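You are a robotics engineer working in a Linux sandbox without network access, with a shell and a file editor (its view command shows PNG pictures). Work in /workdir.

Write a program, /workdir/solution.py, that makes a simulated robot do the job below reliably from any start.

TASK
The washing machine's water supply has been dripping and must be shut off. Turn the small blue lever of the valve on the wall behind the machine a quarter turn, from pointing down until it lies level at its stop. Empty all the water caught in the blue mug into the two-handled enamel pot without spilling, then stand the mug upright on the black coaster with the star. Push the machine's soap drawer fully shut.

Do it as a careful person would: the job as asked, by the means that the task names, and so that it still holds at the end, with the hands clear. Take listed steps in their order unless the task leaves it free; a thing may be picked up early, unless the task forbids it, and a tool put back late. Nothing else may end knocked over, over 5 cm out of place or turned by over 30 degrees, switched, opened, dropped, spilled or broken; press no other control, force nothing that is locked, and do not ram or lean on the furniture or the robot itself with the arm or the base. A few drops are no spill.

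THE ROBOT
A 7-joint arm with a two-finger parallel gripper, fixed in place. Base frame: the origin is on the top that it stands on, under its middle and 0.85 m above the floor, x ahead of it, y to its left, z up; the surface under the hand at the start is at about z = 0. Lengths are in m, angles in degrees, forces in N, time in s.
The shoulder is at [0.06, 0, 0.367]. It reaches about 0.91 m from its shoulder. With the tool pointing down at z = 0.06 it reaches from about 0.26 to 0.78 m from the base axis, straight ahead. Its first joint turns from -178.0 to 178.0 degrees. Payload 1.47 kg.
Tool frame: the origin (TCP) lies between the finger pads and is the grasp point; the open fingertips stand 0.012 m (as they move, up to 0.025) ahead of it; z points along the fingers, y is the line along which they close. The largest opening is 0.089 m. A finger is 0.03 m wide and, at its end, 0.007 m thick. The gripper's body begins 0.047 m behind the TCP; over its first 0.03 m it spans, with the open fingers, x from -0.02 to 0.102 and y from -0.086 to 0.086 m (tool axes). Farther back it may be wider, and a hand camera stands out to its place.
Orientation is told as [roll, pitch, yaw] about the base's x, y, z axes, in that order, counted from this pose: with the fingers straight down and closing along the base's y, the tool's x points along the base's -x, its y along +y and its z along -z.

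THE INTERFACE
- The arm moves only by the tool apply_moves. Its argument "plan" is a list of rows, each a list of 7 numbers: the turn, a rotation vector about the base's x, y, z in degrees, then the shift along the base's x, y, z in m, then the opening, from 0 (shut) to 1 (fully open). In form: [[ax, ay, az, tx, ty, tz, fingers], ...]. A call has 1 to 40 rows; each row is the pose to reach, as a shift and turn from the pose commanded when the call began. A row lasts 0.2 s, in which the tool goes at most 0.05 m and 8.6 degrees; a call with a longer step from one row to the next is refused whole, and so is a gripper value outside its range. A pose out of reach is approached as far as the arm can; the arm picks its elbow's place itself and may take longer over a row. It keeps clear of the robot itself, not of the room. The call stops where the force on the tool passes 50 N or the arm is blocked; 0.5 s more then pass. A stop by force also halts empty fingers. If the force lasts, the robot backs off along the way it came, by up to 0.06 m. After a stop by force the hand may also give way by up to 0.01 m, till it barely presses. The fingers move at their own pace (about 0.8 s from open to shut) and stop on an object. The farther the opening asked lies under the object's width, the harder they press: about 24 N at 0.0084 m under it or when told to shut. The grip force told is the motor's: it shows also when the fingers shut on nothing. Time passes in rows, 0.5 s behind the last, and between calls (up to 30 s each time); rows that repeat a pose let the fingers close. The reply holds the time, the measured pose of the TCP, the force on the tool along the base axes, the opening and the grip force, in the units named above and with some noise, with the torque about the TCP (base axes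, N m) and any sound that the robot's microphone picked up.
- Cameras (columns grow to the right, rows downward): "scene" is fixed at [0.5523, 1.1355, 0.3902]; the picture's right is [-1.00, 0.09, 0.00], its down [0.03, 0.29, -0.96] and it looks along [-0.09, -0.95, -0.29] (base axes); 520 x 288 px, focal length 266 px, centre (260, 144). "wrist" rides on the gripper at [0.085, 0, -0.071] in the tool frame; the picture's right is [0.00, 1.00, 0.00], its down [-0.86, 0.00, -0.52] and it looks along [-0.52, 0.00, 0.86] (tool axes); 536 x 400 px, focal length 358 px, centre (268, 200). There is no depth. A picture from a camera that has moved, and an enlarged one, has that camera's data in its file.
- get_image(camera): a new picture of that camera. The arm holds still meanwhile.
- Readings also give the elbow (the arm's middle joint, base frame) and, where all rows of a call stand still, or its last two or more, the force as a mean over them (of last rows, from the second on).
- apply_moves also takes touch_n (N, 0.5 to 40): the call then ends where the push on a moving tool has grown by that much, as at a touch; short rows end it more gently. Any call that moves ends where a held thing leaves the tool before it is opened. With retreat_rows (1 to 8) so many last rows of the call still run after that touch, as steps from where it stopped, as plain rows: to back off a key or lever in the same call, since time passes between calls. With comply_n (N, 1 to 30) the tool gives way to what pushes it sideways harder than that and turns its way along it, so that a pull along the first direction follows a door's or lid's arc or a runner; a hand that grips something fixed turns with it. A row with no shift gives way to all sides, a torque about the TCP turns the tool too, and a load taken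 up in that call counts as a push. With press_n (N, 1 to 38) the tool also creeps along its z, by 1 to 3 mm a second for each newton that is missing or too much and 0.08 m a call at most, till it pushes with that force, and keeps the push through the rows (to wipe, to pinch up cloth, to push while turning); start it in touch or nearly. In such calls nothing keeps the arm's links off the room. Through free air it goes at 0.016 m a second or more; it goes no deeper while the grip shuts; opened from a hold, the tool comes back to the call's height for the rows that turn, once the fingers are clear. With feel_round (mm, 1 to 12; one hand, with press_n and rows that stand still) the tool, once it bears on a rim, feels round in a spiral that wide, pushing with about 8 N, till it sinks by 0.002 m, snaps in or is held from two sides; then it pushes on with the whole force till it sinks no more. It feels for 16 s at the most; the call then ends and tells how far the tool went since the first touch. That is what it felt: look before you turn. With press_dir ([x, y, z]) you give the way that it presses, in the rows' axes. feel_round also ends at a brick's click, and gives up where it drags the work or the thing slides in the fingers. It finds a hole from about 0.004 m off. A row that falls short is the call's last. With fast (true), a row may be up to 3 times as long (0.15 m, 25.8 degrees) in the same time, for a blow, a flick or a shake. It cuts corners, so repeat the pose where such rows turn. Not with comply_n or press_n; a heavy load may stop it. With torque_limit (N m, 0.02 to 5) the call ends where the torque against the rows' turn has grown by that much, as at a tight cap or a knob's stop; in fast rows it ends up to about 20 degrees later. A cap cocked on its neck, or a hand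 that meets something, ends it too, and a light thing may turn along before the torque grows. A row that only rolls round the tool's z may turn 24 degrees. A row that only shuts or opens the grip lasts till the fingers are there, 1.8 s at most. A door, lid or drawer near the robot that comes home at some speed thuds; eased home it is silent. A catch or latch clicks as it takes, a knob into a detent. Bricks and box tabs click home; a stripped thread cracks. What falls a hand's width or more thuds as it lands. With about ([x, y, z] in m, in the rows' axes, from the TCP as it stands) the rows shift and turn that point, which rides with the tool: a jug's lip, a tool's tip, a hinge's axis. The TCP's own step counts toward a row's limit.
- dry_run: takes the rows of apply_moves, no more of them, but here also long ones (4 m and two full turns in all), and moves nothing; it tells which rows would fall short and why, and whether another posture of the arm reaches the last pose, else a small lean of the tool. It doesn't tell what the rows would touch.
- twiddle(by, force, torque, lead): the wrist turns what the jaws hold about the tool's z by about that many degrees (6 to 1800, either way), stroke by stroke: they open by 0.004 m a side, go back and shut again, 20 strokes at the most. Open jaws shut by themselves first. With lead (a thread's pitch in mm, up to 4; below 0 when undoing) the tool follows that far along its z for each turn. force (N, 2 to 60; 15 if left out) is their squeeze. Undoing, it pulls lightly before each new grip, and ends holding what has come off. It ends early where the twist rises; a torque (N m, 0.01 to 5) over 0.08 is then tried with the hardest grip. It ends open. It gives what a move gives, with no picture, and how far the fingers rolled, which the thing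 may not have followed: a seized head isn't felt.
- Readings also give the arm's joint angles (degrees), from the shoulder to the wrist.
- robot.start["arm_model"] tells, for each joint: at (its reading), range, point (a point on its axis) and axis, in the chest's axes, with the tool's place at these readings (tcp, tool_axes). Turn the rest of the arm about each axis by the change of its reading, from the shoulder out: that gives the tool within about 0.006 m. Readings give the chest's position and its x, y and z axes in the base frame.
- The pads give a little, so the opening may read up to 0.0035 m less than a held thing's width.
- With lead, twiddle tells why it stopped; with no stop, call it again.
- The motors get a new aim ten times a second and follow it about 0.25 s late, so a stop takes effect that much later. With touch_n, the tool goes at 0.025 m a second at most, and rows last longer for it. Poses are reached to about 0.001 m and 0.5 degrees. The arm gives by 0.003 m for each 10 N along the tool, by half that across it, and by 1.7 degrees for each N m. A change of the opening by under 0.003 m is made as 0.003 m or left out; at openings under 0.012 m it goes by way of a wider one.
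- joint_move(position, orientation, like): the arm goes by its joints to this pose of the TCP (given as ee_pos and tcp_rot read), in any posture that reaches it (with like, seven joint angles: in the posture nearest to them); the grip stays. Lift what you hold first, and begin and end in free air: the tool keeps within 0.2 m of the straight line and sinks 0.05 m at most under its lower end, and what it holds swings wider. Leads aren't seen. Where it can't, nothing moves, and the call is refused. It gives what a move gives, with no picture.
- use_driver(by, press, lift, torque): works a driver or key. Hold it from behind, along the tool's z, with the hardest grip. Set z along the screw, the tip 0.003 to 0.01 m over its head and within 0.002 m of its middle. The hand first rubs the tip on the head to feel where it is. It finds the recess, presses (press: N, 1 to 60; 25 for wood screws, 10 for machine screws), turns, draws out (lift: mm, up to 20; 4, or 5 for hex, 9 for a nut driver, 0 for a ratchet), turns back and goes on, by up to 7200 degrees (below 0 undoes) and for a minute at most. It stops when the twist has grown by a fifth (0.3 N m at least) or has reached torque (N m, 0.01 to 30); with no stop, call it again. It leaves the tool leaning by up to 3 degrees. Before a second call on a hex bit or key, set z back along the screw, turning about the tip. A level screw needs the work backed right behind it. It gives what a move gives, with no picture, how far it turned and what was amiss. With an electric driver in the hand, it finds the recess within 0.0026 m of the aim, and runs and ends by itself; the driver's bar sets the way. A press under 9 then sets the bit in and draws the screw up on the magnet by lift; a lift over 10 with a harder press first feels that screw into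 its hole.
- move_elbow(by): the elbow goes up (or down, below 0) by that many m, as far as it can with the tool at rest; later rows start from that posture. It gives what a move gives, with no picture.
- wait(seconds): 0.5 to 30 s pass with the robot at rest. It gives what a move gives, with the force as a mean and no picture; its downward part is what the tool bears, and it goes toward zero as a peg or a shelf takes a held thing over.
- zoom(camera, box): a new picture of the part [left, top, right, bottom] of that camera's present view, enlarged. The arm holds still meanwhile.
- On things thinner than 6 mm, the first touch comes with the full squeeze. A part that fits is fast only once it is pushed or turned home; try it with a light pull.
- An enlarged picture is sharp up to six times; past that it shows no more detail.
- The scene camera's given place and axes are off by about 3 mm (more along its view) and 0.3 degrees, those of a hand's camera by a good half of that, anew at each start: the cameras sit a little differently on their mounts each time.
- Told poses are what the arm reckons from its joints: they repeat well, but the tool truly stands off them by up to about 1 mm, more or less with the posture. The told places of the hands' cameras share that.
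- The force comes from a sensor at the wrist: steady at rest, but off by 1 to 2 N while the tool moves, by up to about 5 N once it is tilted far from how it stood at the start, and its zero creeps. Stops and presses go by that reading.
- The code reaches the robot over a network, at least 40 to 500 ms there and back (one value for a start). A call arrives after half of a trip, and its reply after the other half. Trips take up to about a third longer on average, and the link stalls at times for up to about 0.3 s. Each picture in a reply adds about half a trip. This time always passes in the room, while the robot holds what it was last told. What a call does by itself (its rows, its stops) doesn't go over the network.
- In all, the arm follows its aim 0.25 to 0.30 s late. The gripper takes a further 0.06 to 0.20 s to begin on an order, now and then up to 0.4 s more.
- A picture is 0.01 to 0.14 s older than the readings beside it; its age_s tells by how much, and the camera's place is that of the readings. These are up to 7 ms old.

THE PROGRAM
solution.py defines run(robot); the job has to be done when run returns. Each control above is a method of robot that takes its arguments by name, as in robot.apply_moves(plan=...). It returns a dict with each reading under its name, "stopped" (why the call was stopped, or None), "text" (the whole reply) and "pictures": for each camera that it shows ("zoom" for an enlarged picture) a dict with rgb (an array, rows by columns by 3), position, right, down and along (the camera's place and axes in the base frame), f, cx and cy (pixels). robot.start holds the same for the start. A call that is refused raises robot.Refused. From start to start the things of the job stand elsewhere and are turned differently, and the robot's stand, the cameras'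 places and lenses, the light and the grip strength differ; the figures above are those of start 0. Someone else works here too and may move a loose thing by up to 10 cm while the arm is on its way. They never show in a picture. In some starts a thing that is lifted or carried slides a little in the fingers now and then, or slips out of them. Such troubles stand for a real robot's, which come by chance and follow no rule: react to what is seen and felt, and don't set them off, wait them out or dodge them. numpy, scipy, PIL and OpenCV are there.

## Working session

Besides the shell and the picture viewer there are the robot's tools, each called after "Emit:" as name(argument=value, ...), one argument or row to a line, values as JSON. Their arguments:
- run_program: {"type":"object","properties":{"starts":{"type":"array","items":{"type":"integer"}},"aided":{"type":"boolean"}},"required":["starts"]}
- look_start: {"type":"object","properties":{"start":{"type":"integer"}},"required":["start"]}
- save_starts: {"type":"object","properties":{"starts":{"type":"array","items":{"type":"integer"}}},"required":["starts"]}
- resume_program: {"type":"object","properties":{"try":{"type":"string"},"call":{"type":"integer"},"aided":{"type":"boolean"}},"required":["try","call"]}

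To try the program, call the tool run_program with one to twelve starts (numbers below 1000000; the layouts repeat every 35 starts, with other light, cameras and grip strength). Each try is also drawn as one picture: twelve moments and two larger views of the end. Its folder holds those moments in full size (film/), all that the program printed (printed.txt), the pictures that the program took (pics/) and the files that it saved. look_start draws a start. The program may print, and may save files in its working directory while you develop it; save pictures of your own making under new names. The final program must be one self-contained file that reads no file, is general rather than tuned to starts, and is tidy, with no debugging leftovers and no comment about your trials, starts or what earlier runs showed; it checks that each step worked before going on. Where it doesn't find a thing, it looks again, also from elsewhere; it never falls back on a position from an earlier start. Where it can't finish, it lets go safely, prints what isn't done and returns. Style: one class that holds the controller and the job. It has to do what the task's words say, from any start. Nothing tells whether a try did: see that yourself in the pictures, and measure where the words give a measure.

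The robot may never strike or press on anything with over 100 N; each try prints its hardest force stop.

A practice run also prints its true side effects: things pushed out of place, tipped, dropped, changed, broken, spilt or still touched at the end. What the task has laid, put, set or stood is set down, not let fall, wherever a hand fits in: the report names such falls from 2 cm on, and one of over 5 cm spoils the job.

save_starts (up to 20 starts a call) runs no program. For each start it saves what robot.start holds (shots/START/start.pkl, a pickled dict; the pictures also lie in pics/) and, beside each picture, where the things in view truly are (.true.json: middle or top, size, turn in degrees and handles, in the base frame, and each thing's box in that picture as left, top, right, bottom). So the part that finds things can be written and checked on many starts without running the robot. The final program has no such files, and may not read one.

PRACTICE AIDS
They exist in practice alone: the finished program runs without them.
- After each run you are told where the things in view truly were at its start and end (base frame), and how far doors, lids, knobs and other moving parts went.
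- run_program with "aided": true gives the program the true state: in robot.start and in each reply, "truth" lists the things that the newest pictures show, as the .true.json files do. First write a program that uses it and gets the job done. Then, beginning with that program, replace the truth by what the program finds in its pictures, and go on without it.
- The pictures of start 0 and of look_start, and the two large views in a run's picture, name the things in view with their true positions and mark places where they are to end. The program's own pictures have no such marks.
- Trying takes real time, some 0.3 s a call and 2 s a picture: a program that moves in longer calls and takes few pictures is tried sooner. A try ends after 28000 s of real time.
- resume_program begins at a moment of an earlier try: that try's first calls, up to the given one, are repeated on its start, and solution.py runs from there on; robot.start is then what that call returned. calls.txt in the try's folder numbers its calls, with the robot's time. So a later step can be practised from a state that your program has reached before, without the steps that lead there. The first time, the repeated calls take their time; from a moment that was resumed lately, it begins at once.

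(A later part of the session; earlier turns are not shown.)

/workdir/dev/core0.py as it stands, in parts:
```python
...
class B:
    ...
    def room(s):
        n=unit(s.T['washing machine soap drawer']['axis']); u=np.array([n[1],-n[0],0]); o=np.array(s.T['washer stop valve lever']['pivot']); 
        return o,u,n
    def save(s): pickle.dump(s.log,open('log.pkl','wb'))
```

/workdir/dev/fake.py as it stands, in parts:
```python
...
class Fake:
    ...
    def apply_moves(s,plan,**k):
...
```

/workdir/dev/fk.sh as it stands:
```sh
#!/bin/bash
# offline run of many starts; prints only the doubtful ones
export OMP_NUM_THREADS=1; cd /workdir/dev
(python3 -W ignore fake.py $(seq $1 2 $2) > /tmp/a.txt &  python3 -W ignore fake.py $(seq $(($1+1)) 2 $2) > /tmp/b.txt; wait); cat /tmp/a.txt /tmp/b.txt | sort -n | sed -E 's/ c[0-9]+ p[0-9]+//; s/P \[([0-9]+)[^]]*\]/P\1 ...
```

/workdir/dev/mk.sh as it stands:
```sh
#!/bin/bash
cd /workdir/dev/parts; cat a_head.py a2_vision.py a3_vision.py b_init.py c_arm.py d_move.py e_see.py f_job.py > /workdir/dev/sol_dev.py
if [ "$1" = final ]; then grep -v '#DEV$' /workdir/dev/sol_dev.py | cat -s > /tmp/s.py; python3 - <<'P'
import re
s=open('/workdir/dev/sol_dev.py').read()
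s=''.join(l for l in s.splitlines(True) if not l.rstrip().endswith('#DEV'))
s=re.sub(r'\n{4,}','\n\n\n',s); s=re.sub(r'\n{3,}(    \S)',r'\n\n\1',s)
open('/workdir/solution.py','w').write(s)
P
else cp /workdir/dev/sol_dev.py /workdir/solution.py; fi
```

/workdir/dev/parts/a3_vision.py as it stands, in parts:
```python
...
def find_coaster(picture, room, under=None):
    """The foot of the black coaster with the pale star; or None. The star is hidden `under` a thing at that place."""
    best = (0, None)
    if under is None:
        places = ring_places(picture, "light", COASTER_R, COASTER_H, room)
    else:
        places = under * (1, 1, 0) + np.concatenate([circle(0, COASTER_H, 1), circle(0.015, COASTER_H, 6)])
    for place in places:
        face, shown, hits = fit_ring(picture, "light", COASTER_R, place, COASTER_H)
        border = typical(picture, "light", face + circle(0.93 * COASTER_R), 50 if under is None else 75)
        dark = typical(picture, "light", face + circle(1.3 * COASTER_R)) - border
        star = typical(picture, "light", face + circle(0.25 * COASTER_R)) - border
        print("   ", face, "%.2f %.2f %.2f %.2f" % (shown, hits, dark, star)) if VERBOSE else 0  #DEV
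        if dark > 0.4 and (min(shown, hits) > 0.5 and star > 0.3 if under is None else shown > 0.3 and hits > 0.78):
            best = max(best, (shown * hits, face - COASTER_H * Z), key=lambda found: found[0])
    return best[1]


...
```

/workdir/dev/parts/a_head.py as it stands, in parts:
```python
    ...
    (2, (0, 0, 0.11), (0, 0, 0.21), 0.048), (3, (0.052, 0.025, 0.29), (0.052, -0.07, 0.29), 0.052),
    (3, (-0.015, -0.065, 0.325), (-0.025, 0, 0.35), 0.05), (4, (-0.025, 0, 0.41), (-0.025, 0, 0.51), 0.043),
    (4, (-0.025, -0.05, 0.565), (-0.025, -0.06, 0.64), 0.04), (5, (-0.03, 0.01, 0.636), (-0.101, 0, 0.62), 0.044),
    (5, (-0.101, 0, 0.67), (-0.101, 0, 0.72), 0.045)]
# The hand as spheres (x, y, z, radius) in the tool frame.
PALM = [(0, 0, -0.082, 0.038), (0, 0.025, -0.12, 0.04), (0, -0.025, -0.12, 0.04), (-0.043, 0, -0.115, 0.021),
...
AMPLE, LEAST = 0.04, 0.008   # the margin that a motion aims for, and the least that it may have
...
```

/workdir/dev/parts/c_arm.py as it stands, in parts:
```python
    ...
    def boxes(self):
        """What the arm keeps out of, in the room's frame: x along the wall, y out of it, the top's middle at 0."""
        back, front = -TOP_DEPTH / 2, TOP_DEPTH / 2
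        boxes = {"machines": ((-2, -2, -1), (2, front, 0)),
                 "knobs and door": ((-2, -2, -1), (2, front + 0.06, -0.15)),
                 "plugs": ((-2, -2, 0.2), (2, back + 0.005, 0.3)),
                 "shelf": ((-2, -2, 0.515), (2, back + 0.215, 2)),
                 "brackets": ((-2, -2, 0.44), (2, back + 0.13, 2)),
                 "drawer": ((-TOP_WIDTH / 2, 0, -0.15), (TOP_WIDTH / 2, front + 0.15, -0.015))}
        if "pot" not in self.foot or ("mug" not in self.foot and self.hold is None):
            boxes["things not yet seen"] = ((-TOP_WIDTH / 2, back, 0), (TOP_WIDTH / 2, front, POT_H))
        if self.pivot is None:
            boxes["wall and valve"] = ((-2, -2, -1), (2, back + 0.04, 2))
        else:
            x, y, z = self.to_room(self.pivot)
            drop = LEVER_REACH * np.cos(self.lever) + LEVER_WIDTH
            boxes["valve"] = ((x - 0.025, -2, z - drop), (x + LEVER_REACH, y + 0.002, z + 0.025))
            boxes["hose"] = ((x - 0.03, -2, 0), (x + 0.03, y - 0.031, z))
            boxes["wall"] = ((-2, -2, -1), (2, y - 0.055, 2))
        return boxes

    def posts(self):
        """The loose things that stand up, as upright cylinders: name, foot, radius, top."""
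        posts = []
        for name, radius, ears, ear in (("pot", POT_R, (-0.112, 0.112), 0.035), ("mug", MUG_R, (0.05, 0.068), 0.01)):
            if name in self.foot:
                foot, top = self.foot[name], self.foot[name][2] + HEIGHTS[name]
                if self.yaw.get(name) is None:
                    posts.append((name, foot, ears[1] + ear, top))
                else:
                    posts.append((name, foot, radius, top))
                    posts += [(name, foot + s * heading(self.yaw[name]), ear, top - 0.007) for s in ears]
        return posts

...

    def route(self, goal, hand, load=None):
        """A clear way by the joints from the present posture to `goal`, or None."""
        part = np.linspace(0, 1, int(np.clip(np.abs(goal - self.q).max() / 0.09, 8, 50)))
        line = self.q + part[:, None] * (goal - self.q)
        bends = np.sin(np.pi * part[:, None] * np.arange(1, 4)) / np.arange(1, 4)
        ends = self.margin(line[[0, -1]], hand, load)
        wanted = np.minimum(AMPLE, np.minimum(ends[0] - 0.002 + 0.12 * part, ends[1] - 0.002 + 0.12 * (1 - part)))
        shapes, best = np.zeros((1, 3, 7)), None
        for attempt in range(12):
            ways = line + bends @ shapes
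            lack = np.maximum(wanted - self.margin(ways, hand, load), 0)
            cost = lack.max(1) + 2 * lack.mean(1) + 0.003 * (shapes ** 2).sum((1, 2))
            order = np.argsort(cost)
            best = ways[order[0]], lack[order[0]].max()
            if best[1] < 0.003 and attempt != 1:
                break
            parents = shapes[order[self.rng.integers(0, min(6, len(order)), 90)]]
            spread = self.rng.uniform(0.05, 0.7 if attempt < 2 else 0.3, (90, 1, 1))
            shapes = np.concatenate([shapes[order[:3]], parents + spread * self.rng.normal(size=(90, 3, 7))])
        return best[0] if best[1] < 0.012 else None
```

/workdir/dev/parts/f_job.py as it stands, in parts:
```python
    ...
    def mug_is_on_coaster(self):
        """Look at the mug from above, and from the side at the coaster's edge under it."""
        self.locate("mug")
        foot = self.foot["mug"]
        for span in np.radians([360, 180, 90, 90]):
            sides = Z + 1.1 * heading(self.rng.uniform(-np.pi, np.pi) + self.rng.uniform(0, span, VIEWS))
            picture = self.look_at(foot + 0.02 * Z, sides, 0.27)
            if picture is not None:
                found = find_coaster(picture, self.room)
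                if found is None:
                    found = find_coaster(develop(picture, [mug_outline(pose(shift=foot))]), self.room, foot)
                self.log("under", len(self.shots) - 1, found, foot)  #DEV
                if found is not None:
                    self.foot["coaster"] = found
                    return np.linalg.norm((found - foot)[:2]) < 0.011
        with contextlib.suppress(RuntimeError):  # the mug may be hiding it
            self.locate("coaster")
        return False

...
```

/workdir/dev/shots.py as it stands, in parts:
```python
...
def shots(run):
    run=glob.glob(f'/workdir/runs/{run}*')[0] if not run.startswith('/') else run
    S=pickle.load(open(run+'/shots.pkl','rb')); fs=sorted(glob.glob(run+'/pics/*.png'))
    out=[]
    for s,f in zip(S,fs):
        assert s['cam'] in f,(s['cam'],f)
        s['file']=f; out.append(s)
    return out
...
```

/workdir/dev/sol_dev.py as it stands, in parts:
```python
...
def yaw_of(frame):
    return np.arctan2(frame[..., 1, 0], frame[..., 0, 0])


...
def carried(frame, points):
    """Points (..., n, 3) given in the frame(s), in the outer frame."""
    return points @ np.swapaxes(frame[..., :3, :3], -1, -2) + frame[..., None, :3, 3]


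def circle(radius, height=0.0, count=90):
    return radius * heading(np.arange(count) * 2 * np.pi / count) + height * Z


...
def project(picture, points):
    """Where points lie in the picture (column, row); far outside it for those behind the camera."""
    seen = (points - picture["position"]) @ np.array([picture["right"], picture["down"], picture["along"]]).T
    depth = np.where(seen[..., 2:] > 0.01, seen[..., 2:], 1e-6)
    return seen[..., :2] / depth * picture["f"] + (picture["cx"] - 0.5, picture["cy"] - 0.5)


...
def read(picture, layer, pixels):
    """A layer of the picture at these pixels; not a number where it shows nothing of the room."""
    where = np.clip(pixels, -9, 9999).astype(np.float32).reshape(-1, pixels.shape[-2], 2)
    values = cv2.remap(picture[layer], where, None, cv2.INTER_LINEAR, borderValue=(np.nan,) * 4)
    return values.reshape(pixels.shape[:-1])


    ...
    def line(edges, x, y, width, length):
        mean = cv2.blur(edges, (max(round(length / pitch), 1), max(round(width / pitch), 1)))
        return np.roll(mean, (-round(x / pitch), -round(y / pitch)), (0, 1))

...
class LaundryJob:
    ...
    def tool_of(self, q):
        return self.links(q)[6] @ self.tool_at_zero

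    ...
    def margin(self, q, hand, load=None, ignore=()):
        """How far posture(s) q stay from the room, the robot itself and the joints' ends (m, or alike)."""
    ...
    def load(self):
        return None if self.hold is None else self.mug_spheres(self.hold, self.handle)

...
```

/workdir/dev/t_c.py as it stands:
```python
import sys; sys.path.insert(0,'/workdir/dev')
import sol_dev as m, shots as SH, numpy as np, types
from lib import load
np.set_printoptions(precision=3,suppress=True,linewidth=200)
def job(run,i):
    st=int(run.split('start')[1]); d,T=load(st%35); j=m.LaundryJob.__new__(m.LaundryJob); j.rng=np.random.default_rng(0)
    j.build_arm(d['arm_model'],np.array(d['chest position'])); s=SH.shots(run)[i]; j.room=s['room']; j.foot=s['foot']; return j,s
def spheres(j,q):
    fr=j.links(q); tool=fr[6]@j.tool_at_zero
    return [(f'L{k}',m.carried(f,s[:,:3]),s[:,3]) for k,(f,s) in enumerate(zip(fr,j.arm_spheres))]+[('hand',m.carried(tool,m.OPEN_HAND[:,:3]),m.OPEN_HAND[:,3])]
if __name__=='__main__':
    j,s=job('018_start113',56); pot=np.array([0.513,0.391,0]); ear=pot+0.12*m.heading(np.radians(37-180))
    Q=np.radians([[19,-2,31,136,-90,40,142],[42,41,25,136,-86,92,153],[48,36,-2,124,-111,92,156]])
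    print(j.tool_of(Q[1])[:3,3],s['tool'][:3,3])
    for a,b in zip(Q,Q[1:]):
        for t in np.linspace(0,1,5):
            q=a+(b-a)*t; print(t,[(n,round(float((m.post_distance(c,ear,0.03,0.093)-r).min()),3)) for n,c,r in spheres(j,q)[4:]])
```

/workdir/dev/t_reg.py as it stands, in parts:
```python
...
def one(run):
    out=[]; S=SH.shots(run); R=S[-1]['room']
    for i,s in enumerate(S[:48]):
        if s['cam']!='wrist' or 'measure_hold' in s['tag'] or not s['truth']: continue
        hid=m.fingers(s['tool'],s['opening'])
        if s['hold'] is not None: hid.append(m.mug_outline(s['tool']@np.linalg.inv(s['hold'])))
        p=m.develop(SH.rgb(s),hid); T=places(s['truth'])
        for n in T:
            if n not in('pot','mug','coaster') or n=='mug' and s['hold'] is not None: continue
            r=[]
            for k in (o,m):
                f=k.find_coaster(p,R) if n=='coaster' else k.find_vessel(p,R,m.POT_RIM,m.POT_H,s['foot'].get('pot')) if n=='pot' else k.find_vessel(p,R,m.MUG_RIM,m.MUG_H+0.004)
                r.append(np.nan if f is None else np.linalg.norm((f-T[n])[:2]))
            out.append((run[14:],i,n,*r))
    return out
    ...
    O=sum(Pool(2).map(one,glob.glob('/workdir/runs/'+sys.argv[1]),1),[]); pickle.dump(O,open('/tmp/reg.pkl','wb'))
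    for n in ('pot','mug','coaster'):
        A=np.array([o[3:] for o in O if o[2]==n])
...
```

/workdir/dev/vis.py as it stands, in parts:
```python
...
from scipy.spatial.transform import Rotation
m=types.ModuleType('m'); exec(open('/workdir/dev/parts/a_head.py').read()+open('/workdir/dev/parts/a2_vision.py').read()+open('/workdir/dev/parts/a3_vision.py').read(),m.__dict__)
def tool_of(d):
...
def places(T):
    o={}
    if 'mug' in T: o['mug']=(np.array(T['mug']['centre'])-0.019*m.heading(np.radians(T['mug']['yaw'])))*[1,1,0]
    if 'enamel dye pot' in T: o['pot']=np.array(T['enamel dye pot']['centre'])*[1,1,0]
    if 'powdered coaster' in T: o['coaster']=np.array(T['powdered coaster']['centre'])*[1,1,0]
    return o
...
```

Emit:
resume_program(
  try="018_start113",
  call=215,
  aided=true,
)

```text
start 113: the program ran to its end; ended at 375 s after 1 calls; force stops 0; side effects: none; picture: runs/019_start113/film.png
truly, at the start (base frame, m): washer stop valve lever middle [0.687, 0.134, 0.226], turned to 0.0 degrees (shut 0.0, open 90.0); mug middle [0.355, 0.215, 0.048], turned -13.0 degrees; enamel dye pot middle [0.513, 0.391, 0.05], turned 37.0 degrees; powdered coaster middle [0.491, 0.101, 0.004], turned 144.0 degrees; washing machine soap drawer middle [0.341, 0.558, -0.08], slid to 0.1 (shut 0.0, open 0.2)
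truly, at the end (base frame, m): washer stop valve lever middle [0.704, 0.151, 0.25], turned to 90.0 degrees (shut 0.0, open 90.0); mug middle [0.502, 0.088, 0.056], turned -55.0 degrees; enamel dye pot middle [0.513, 0.391, 0.05], turned 37.0 degrees; powdered coaster middle [0.492, 0.101, 0.004], turned 144.0 degrees; washing machine soap drawer middle [0.412, 0.487, -0.08], slid to 0.0 (shut 0.0, open 0.2); powdered coaster middle [0.371, 0.017, 0.004], turned -45.0 degrees; washing machine program dial middle [0.219, 0.424, -0.073], turned to -0.0 degrees (shut 0.0, open 315.0); washing machine cord middle [0.514, -0.099, 0.062]; washing machine plug middle [0.495, -0.113, 0.243], turned -135.0 degrees
truly, parts that move: washer stop valve lever turns from 0 (shut) to 90 (open) degrees: 0 at the start, 0 to 90 on the way, 90 at the end; washing machine soap drawer slides from 0 (shut) to 200 (open) mm: 100 at the start, -0 to 100 on the way, 0 at the end; washing machine program dial turns from 0 (shut) to 315 (open) degrees: -0 at the start, -0 to -0 on the way, -0 at the end; tumble dryer water tank slides from 0 (shut) to 200 (open) mm: 0 at the start, 0 to 0 on the way, 0 at the end; washing machine door turns from 0 (shut) to 130 (open) degrees: 0 at the start, 0 to 0 on the way, 0 at the end
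[42.5, 41.4, 24.9, 136.0, -85.9, 92.2, 153.1] [0.3728, 0.1973, 0.1006] [0.2141, 0.171, 0.5551]
[([0.513, 0.391, 0.05], 37.0)]
```

Emit:
resume_program(
  try="018_start119",
  call=97,
  aided=true,
)

```text
start 119: the program ran to its end; ended at 221 s after 1 calls; force stops 0; side effects: tea mug is still touched; picture: runs/020_start119/film.png
truly, at the start (base frame, m): washer stop valve lever middle [0.63, -0.442, 0.226], turned to 0.0 degrees (shut 0.0, open 90.0); mug middle [0.329, -0.175, 0.048], turned 28.0 degrees; enamel dye pot middle [0.693, -0.072, 0.05], turned 112.0 degrees; powdered coaster middle [0.484, -0.315, 0.004], turned 171.0 degrees; washing machine soap drawer middle [0.686, 0.103, -0.08], slid to 0.1 (shut 0.0, open 0.2); washing machine plug middle [0.32, -0.481, 0.243], turned 180.0 degrees; small spray bottle middle [0.17, -0.38, 0.662], turned 180.0 degrees; laundry detergent middle [0.41, -0.38, 0.692], turned 180.0 degrees; powdered coaster middle [0.336, -0.3, 0.004], turned -90.0 degrees; washing machine cord middle [0.344, -0.484, 0.062]; tumble dryer plug middle [-0.03, -0.481, 0.243], turned 180.0 degrees
truly, at the end (base frame, m): washer stop valve lever middle [0.654, -0.442, 0.25], turned to 90.0 degrees (shut 0.0, open 90.0); mug middle [0.424, -0.363, 0.077], turned 84.0 degrees; enamel dye pot middle [0.693, -0.072, 0.05], turned 112.0 degrees; powdered coaster middle [0.484, -0.315, 0.004], turned 171.0 degrees; washing machine soap drawer middle [0.686, 0.103, -0.08], slid to 0.1 (shut 0.0, open 0.2); washing machine cord middle [0.344, -0.484, 0.062]; powdered coaster middle [0.336, -0.3, 0.004], turned -90.0 degrees; washing machine plug middle [0.32, -0.481, 0.243], turned 180.0 degrees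; tumble dryer cord middle [-0.006, -0.484, 0.062]
truly, parts that move: washer stop valve lever turns from 0 (shut) to 90 (open) degrees: 0 at the start, 0 to 90 on the way, 90 at the end; washing machine soap drawer slides from 0 (shut) to 200 (open) mm: 100 at the start, 100 to 100 on the way, 100 at the end; washing machine program dial turns from 0 (shut) to 315 (open) degrees: -0 at the start, -0 to -0 on the way, -0 at the end; tumble dryer water tank slides from 0 (shut) to 200 (open) mm: 0 at the start, 0 to 0 on the way, 0 at the end
[-25.4, 27.9, -18.8, 126.4, -45.3, 16.1, 97.2] [0.4229, -0.3774, 0.1092] [0.2159, -0.0931, 0.6029]
[([0.693, -0.072, 0.05], 112.0)]
```

```bash
cd /workdir/dev; export OMP_NUM_THREADS=1; cat > t_d.py <<'P'
from t_c import *
j,s=job('018_start119',34); q=np.radians([-25.4, 27.9, -18.8, 126.4, -45.3, 16.1, 97.2])
print(j.room[:3,3],np.degrees(m.yaw_of(j.room)),j.tool_of(q)[:3])
j.hold=s['hold']; j.pivot=np.array([0.63,-0.436,0.25]); j.lever=np.pi/2
for n,c,r in spheres(j,q)[3:6]: print(n,np.c_[c,r].round(3).tolist())
print(j.margin(q[None],m.OPEN_HAND))
P
python3 t_d.py; python3 -c "
from PIL import Image
import glob
f=sorted(glob.glob('/workdir/runs/020_start119/pics/*'));print(f)
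im=Image.open('/workdir/runs/020_start119/film.png');print(im.size); w,h=im.size; im.crop((0,h-h*4//10,w,h)).resize((1280,int(1280*h*.4/w))).save('m.png')"
```

```text
[ 0.497 -0.194  0.   ] 0.2 [[-0.09  -0.995 -0.032  0.423]
 [-0.9    0.095 -0.426 -0.378]
 [ 0.427 -0.009 -0.904  0.109]]
L3 [[0.232, -0.074, 0.602, 0.052], [0.201, -0.109, 0.609, 0.052], [0.169, -0.143, 0.616, 0.052], [0.229, -0.191, 0.615, 0.05], [0.257, -0.175, 0.601, 0.05], [0.285, -0.159, 0.587, 0.05]]
L4 [[0.3, -0.183, 0.534, 0.043], [0.312, -0.203, 0.49, 0.043], [0.324, -0.223, 0.446, 0.043], [0.34, -0.291, 0.419, 0.04], [0.349, -0.31, 0.388, 0.04], [0.358, -0.33, 0.357, 0.04]]
L5 [[0.36, -0.265, 0.331, 0.044], [0.396, -0.265, 0.338, 0.044], [0.432, -0.266, 0.346, 0.044], [0.43, -0.287, 0.301, 0.045], [0.428, -0.308, 0.256, 0.045]]
['/workdir/runs/020_start119/pics/125_zoom.json', '/workdir/runs/020_start119/pics/125_zoom.png']
(1280, 1000)Traceback (most recent call last):
  File "/workdir/dev/t_d.py", line 6, in <module>
    print(j.margin(q[None],m.OPEN_HAND))
          ~~~~~~~~^^^^^^^^^^^^^^^^^^^^^
  File "/workdir/dev/sol_dev.py", line 587, in margin
    for name, foot, radius, top in self.posts():
                                   ~~~~~~~~~~^^
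  File "/workdir/dev/sol_dev.py", line 626, in posts
    if self.yaw.get(name) is None:
       ^^^^^^^^
AttributeError: 'LaundryJob' object has no attribute 'yaw'
```

View /workdir/dev/m.png

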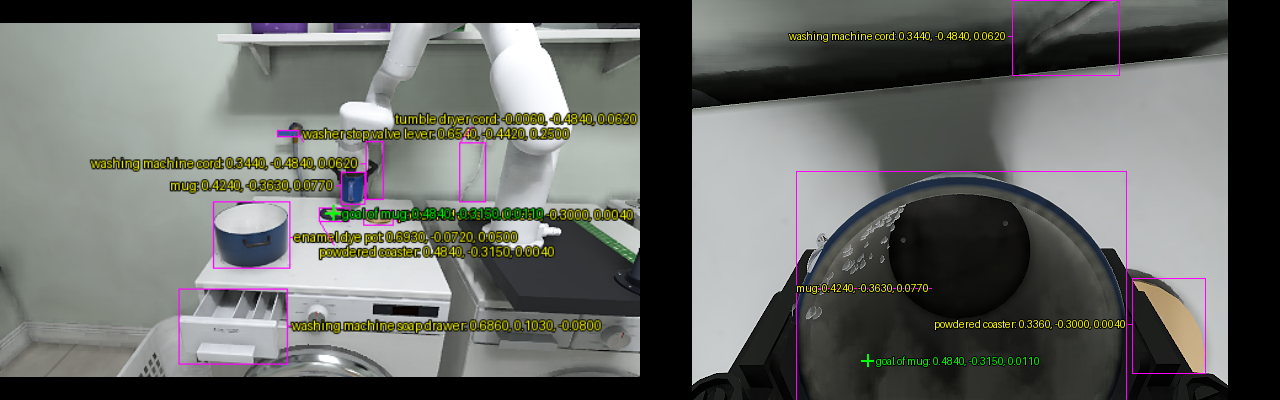

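Emit:
resume_program(
  try="018_start113",
  call=217,
  aided=true,
)

```text
start 113: the program ran to its end; ended at 380 s after 1 calls; force stops 0; side effects: none; picture: runs/021_start113/film.png
truly, at the start (base frame, m): washer stop valve lever middle [0.687, 0.134, 0.226], turned to 0.0 degrees (shut 0.0, open 90.0); mug middle [0.355, 0.215, 0.048], turned -13.0 degrees; enamel dye pot middle [0.513, 0.391, 0.05], turned 37.0 degrees; powdered coaster middle [0.491, 0.101, 0.004], turned 144.0 degrees; washing machine soap drawer middle [0.341, 0.558, -0.08], slid to 0.1 (shut 0.0, open 0.2)
truly, at the end (base frame, m): washer stop valve lever middle [0.704, 0.151, 0.25], turned to 90.0 degrees (shut 0.0, open 90.0); mug middle [0.502, 0.088, 0.056], turned -55.0 degrees; enamel dye pot middle [0.517, 0.404, 0.05], turned 28.0 degrees; powdered coaster middle [0.492, 0.101, 0.004], turned 144.0 degrees; washing machine soap drawer middle [0.412, 0.487, -0.08], slid to 0.0 (shut 0.0, open 0.2); washing machine program dial middle [0.219, 0.424, -0.073], turned to -0.0 degrees (shut 0.0, open 315.0)
truly, parts that move: washer stop valve lever turns from 0 (shut) to 90 (open) degrees: 0 at the start, 0 to 90 on the way, 90 at the end; washing machine soap drawer slides from 0 (shut) to 200 (open) mm: 100 at the start, 0 to 100 on the way, 0 at the end; washing machine program dial turns from 0 (shut) to 315 (open) degrees: -0 at the start, -0 to -0 on the way, -0 at the end
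[40.6, 37.0, 38.7, 116.5, -101.9, 74.6, 149.8] [0.3704, 0.4903, 0.1842] [0.1972, 0.161, 0.5758]
[([0.517, 0.404, 0.05], 28.0)]
```

```bash
cd /workdir/dev; export OMP_NUM_THREADS=1; cat > ../solution.py <<'P'
def run(robot):
    robot.zoom(camera="scene", box=[190, 0, 370, 100])
    import numpy as np
    for k in range(6):
        r = robot.apply_moves(plan=[[0, 0, 0, 0, 0, -0.001, 0.7]] * 2)
        print(r["joint angles"], r["ee_pos"], r["stopped"] and r["stopped"][:60])
P
cat > t_e.py <<'P'
from t_c import *
import json,glob,cv2
from PIL import Image
j,s=job('018_start119',34); q=np.radians([-25.4, 27.9, -18.8, 126.4, -45.3, 16.1, 97.2])
f=sorted(glob.glob('/workdir/runs/022*/pics/*zoom.png'))[0]; c=json.load(open(f[:-3]+'json')); print(c.keys())
p={k:np.array(v) if isinstance(v,list) else v for k,v in c.items()}; im=np.array(Image.open(f).convert('RGB')); k=2; im=cv2.resize(im,None,fx=k,fy=k,interpolation=cv2.INTER_CUBIC)
for n,cs,r in spheres(j,q)[2:6]:
    for a,b in zip(cs,r):
        u=m.project(p,a)*k; cv2.circle(im,(int(u[0]),int(u[1])),int(k*b*p['f']/((a-p['position'])@p['along'])),(255,0,0),1)
for y,z in ((-0.275+0.215,0.515),(-0.275+0.13,0.44),(-0.305,0.515)):
    u=(m.project(p,m.carried(j.room,np.array([(-0.5,y,z),(0.4,y,z)])))*k).astype(int); cv2.line(im,tuple(u[0].tolist()),tuple(u[1].tolist()),(0,160,0),1)
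Image.fromarray(im).save('m.png')
P
```

```text
(no output)
```

Emit:
resume_program(
  try="018_start119",
  call=97,
  aided=true,
)

```text
start 119: the program ran to its end; ended at 228 s after 7 calls; force stops 0; side effects: tea mug is still touched; picture: runs/022_start119/film.png
truly, at the start (base frame, m): washer stop valve lever middle [0.63, -0.442, 0.226], turned to 0.0 degrees (shut 0.0, open 90.0); mug middle [0.329, -0.175, 0.048], turned 28.0 degrees; enamel dye pot middle [0.693, -0.072, 0.05], turned 112.0 degrees; powdered coaster middle [0.484, -0.315, 0.004], turned 171.0 degrees; washing machine soap drawer middle [0.686, 0.103, -0.08], slid to 0.1 (shut 0.0, open 0.2); washing machine plug middle [0.32, -0.481, 0.243], turned 180.0 degrees; small spray bottle middle [0.17, -0.38, 0.662], turned 180.0 degrees; laundry detergent middle [0.41, -0.38, 0.692], turned 180.0 degrees; powdered coaster middle [0.336, -0.3, 0.004], turned -90.0 degrees; washing machine cord middle [0.344, -0.484, 0.062]; tumble dryer plug middle [-0.03, -0.481, 0.243], turned 180.0 degrees
truly, at the end (base frame, m): washer stop valve lever middle [0.654, -0.442, 0.25], turned to 90.0 degrees (shut 0.0, open 90.0); mug middle [0.425, -0.367, 0.073], turned 84.0 degrees; enamel dye pot middle [0.693, -0.072, 0.05], turned 112.0 degrees; powdered coaster middle [0.484, -0.315, 0.004], turned 171.0 degrees; washing machine soap drawer middle [0.686, 0.103, -0.08], slid to 0.1 (shut 0.0, open 0.2); washing machine cord middle [0.344, -0.484, 0.062]; powdered coaster middle [0.336, -0.3, 0.004], turned -90.0 degrees; washing machine plug middle [0.32, -0.481, 0.243], turned 180.0 degrees; tumble dryer cord middle [-0.006, -0.484, 0.062]
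truly, parts that move: washer stop valve lever turns from 0 (shut) to 90 (open) degrees: 0 at the start, 0 to 90 on the way, 90 at the end; washing machine soap drawer slides from 0 (shut) to 200 (open) mm: 100 at the start, 100 to 100 on the way, 100 at the end
[-25.3, 27.9, -18.9, 126.4, -45.4, 16.0, 97.2] [0.4235, -0.3777, 0.1095] None
[-25.3, 28.0, -19.0, 126.4, -45.5, 15.9, 97.4] [0.4236, -0.378, 0.1094] None
[-25.2, 28.1, -19.1, 126.3, -45.5, 15.7, 97.5] [0.4239, -0.3784, 0.1096] None
[-25.2, 28.1, -19.2, 126.3, -45.5, 15.7, 97.6] [0.4237, -0.3787, 0.1096] None
[-25.1, 28.2, -19.4, 126.3, -45.6, 15.5, 97.7] [0.4238, -0.3792, 0.1097] None
[-24.9, 28.1, -19.5, 126.3, -45.7, 15.3, 97.9] [0.4244, -0.3796, 0.1097] stopped in row 2: the arm was blocked (forearm on something
```

```bash
cd /workdir/dev; export OMP_NUM_THREADS=1; python3 t_e.py
```

```text
dict_keys(['position', 'right', 'down', 'along', 'f', 'cx', 'cy', 'age_s'])
```

View /workdir/dev/m.png

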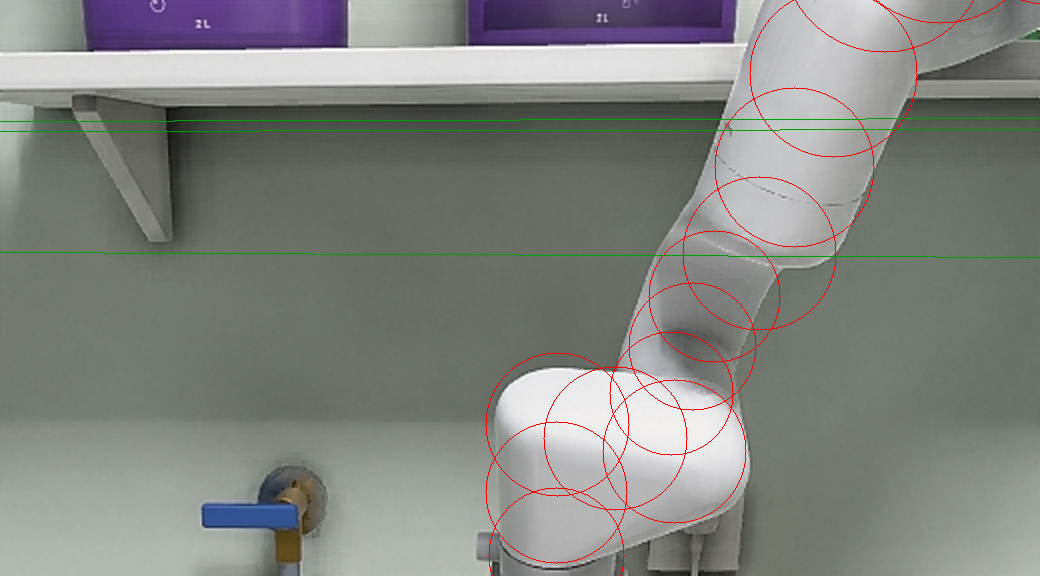

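```bash
cd /workdir/dev; export OMP_NUM_THREADS=1; python3 - <<'P'
s=open('parts/c_arm.py').read()
old=s[s.index("    def route(self"):]
new='''    def route(self, goal, hand, load=None):
        """A clear way by the joints from the present posture to `goal`, or None."""
        ends = self.margin(np.array([self.q, goal]), hand, load) - 0.002

        def bent(shapes, count):
            """Ways bent by these shapes, the margins wanted along them and how much they lack of these."""
            part = np.linspace(0, 1, count)
            bends = np.sin(np.pi * part[:, None] * np.arange(1, 4)) / np.arange(1, 4)
            ways = self.q + part[:, None] * (goal - self.q) + bends @ shapes
            wanted = np.minimum(AMPLE, np.minimum(ends[0] + 0.12 * part, ends[1] + 0.12 * (1 - part)))
            return ways, wanted, np.maximum(wanted - self.margin(ways, hand, load), 0)

        shapes = np.zeros((1, 3, 7))
        for attempt in range(12):
            _, _, lack = bent(shapes, int(np.clip(np.abs(goal - self.q).max() / 0.08, 28, 50)))
            order = np.argsort(lack.max(1) + 2 * lack.mean(1) + 0.003 * (shapes ** 2).sum((1, 2)))
            way, wanted, lack = bent(shapes[order[0]], 150)
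            if lack.max() < 0.003 and attempt != 1:
                break
            parents = shapes[order[self.rng.integers(0, min(6, len(order)), 90)]]
            spread = self.rng.uniform(0.05, 0.7 if attempt < 2 else 0.3, (90, 1, 1))
            shapes = np.concatenate([shapes[order[:3]], parents + spread * self.rng.normal(size=(90, 3, 7))])
        return way if (lack < np.maximum(0.3 * wanted, 0.003)).all() else None

'''
s=s.replace(old,new)
s=s.replace("(2, back + 0.215, 2)","(2, back + 0.23, 2)").replace("(-0.112, 0.112), 0.035)","(-0.112, 0.112), 0.04)")
open('parts/c_arm.py','w').write(s)
s=open('parts/a_head.py').read()
old=s[s.index("    (3, (-0.015, -0.065, 0.325)"):s.index("# The hand as spheres")]
new='''    (3, (-0.015, -0.065, 0.325), (-0.025, 0, 0.35), 0.05), (3, (-0.018, -0.043, 0.37), (-0.022, -0.022, 0.415), 0.047),
    (4, (-0.025, 0, 0.41), (-0.025, 0, 0.51), 0.043), (4, (-0.025, -0.05, 0.565), (-0.025, -0.06, 0.64), 0.04),
    (5, (-0.03, 0.01, 0.636), (-0.101, 0, 0.62), 0.044), (5, (-0.101, 0, 0.67), (-0.101, 0, 0.72), 0.045)]
'''
s=s.replace(old,new); open('parts/a_head.py','w').write(s)
s=open('parts/a3_vision.py').read()
s=s.replace("if dark > 0.4 and (min(shown, hits) > 0.5 and star > 0.3 if under is None else shown > 0.3 and hits > 0.78):","if dark > 0.4 and hits > 0.78 and (shown > 0.5 and star > 0.3 if under is None else shown > 0.3):")
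open('parts/a3_vision.py','w').write(s)
P
./mk.sh; sed -i 's/j.hold=s\[.hold.\];/j.yaw={}; j.hold=s["hold"];/' t_d.py; python3 t_d.py | tail -1; time ./fk.sh 0 39
```

```text
[-0.006]
14 Done. 11s jh9 G 84 P199 S307 pitch [(56, 161)] pour ['0.022'] tip 0.022 carry 722:0.027 0:-0.013 0:-0.000 0:-0.020 0:-0.004 0:-0.014
29 Done. 12s jh0 G 38 P283 S197 pitch [(52, -158)] pour ['0.022'] tip 0.022 carry 759:0.027 1:0.009 2:0.008 2:0.009 2:0.009 0:-1.000
32 Done. 28s jh0 G 181 P1 S21 pitch [(43, 22)] pour ['0.020'] tip 0.022 carry 571:0.027 55:0.009 83:0.009 72:0.009 75:0.009 59:0.009
real	3m26.408s
user	6m19.449s
sys	0m6.495s
```

```bash
cd /workdir/dev; export OMP_NUM_THREADS=1; sed -i 's/sides = Z + 1.1 \* heading/sides = Z + heading/; s/self.look_at(foot + 0.02 \* Z, sides, 0.27)/self.look_at(foot + 0.02 * Z, sides, 0.32)/; s/(found - foot)\[:2\]) < 0.011/(found - foot)[:2]) < 0.015/' parts/f_job.py; ./mk.sh; sed -i "s/if n not in('pot','mug','coaster')/if n not in sys.argv[2:]/; s/for n in ('pot','mug','coaster'):/for n in sys.argv[2:]:/" t_reg.py; (time python3 t_reg.py '01[3578]_*' coaster | sed 's/np.float64//g') 2>&1 | grep -v '^$'
```

```text
coaster found [258 237] false [2 0] p95 [0.005 0.005]
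  lost [('018_start118', 43), ('018_start118', 46), ('018_start112', 44), ('018_start112', 47), ('013_start54', 25), ('013_start51', 20), ('018_start117', 41), ('018_start117', 43)]
  false []
real	2m52.416s
user	5m27.779s
sys	0m4.859s
```

```bash
cd /workdir/dev; export OMP_NUM_THREADS=1; python3 - <<'P'
import pickle,numpy as np,shots as SH
from vis import places
for o in pickle.load(open('/tmp/reg.pkl','rb')):
    if o[3]<0.02 and not o[4]<0.02:
        s=SH.shots(o[0])[o[1]]; T=places(s['truth']); print(o[0][9:],o[1],'held' if s['hold'] is not None else '%.0fmm'%(1e3*np.linalg.norm((T['mug']-T['coaster'])[:2])),end='; ')
P
```

```text
118 43 30mm; 118 46 30mm; 112 44 61mm; 112 47 61mm; 54 25 1mm; 51 20 0mm; 117 41 89mm; 117 43 89mm; 117 45 89mm; 78 25 2mm; 60 23 234mm; 116 46 30mm; 113 38 28mm; 114 43 93mm; 113 38 28mm; 42 21 3mm; 42 25 3mm; 60 31 1mm; 74 26 1mm; 112 11 386mm; 112 40 59mm; 
```

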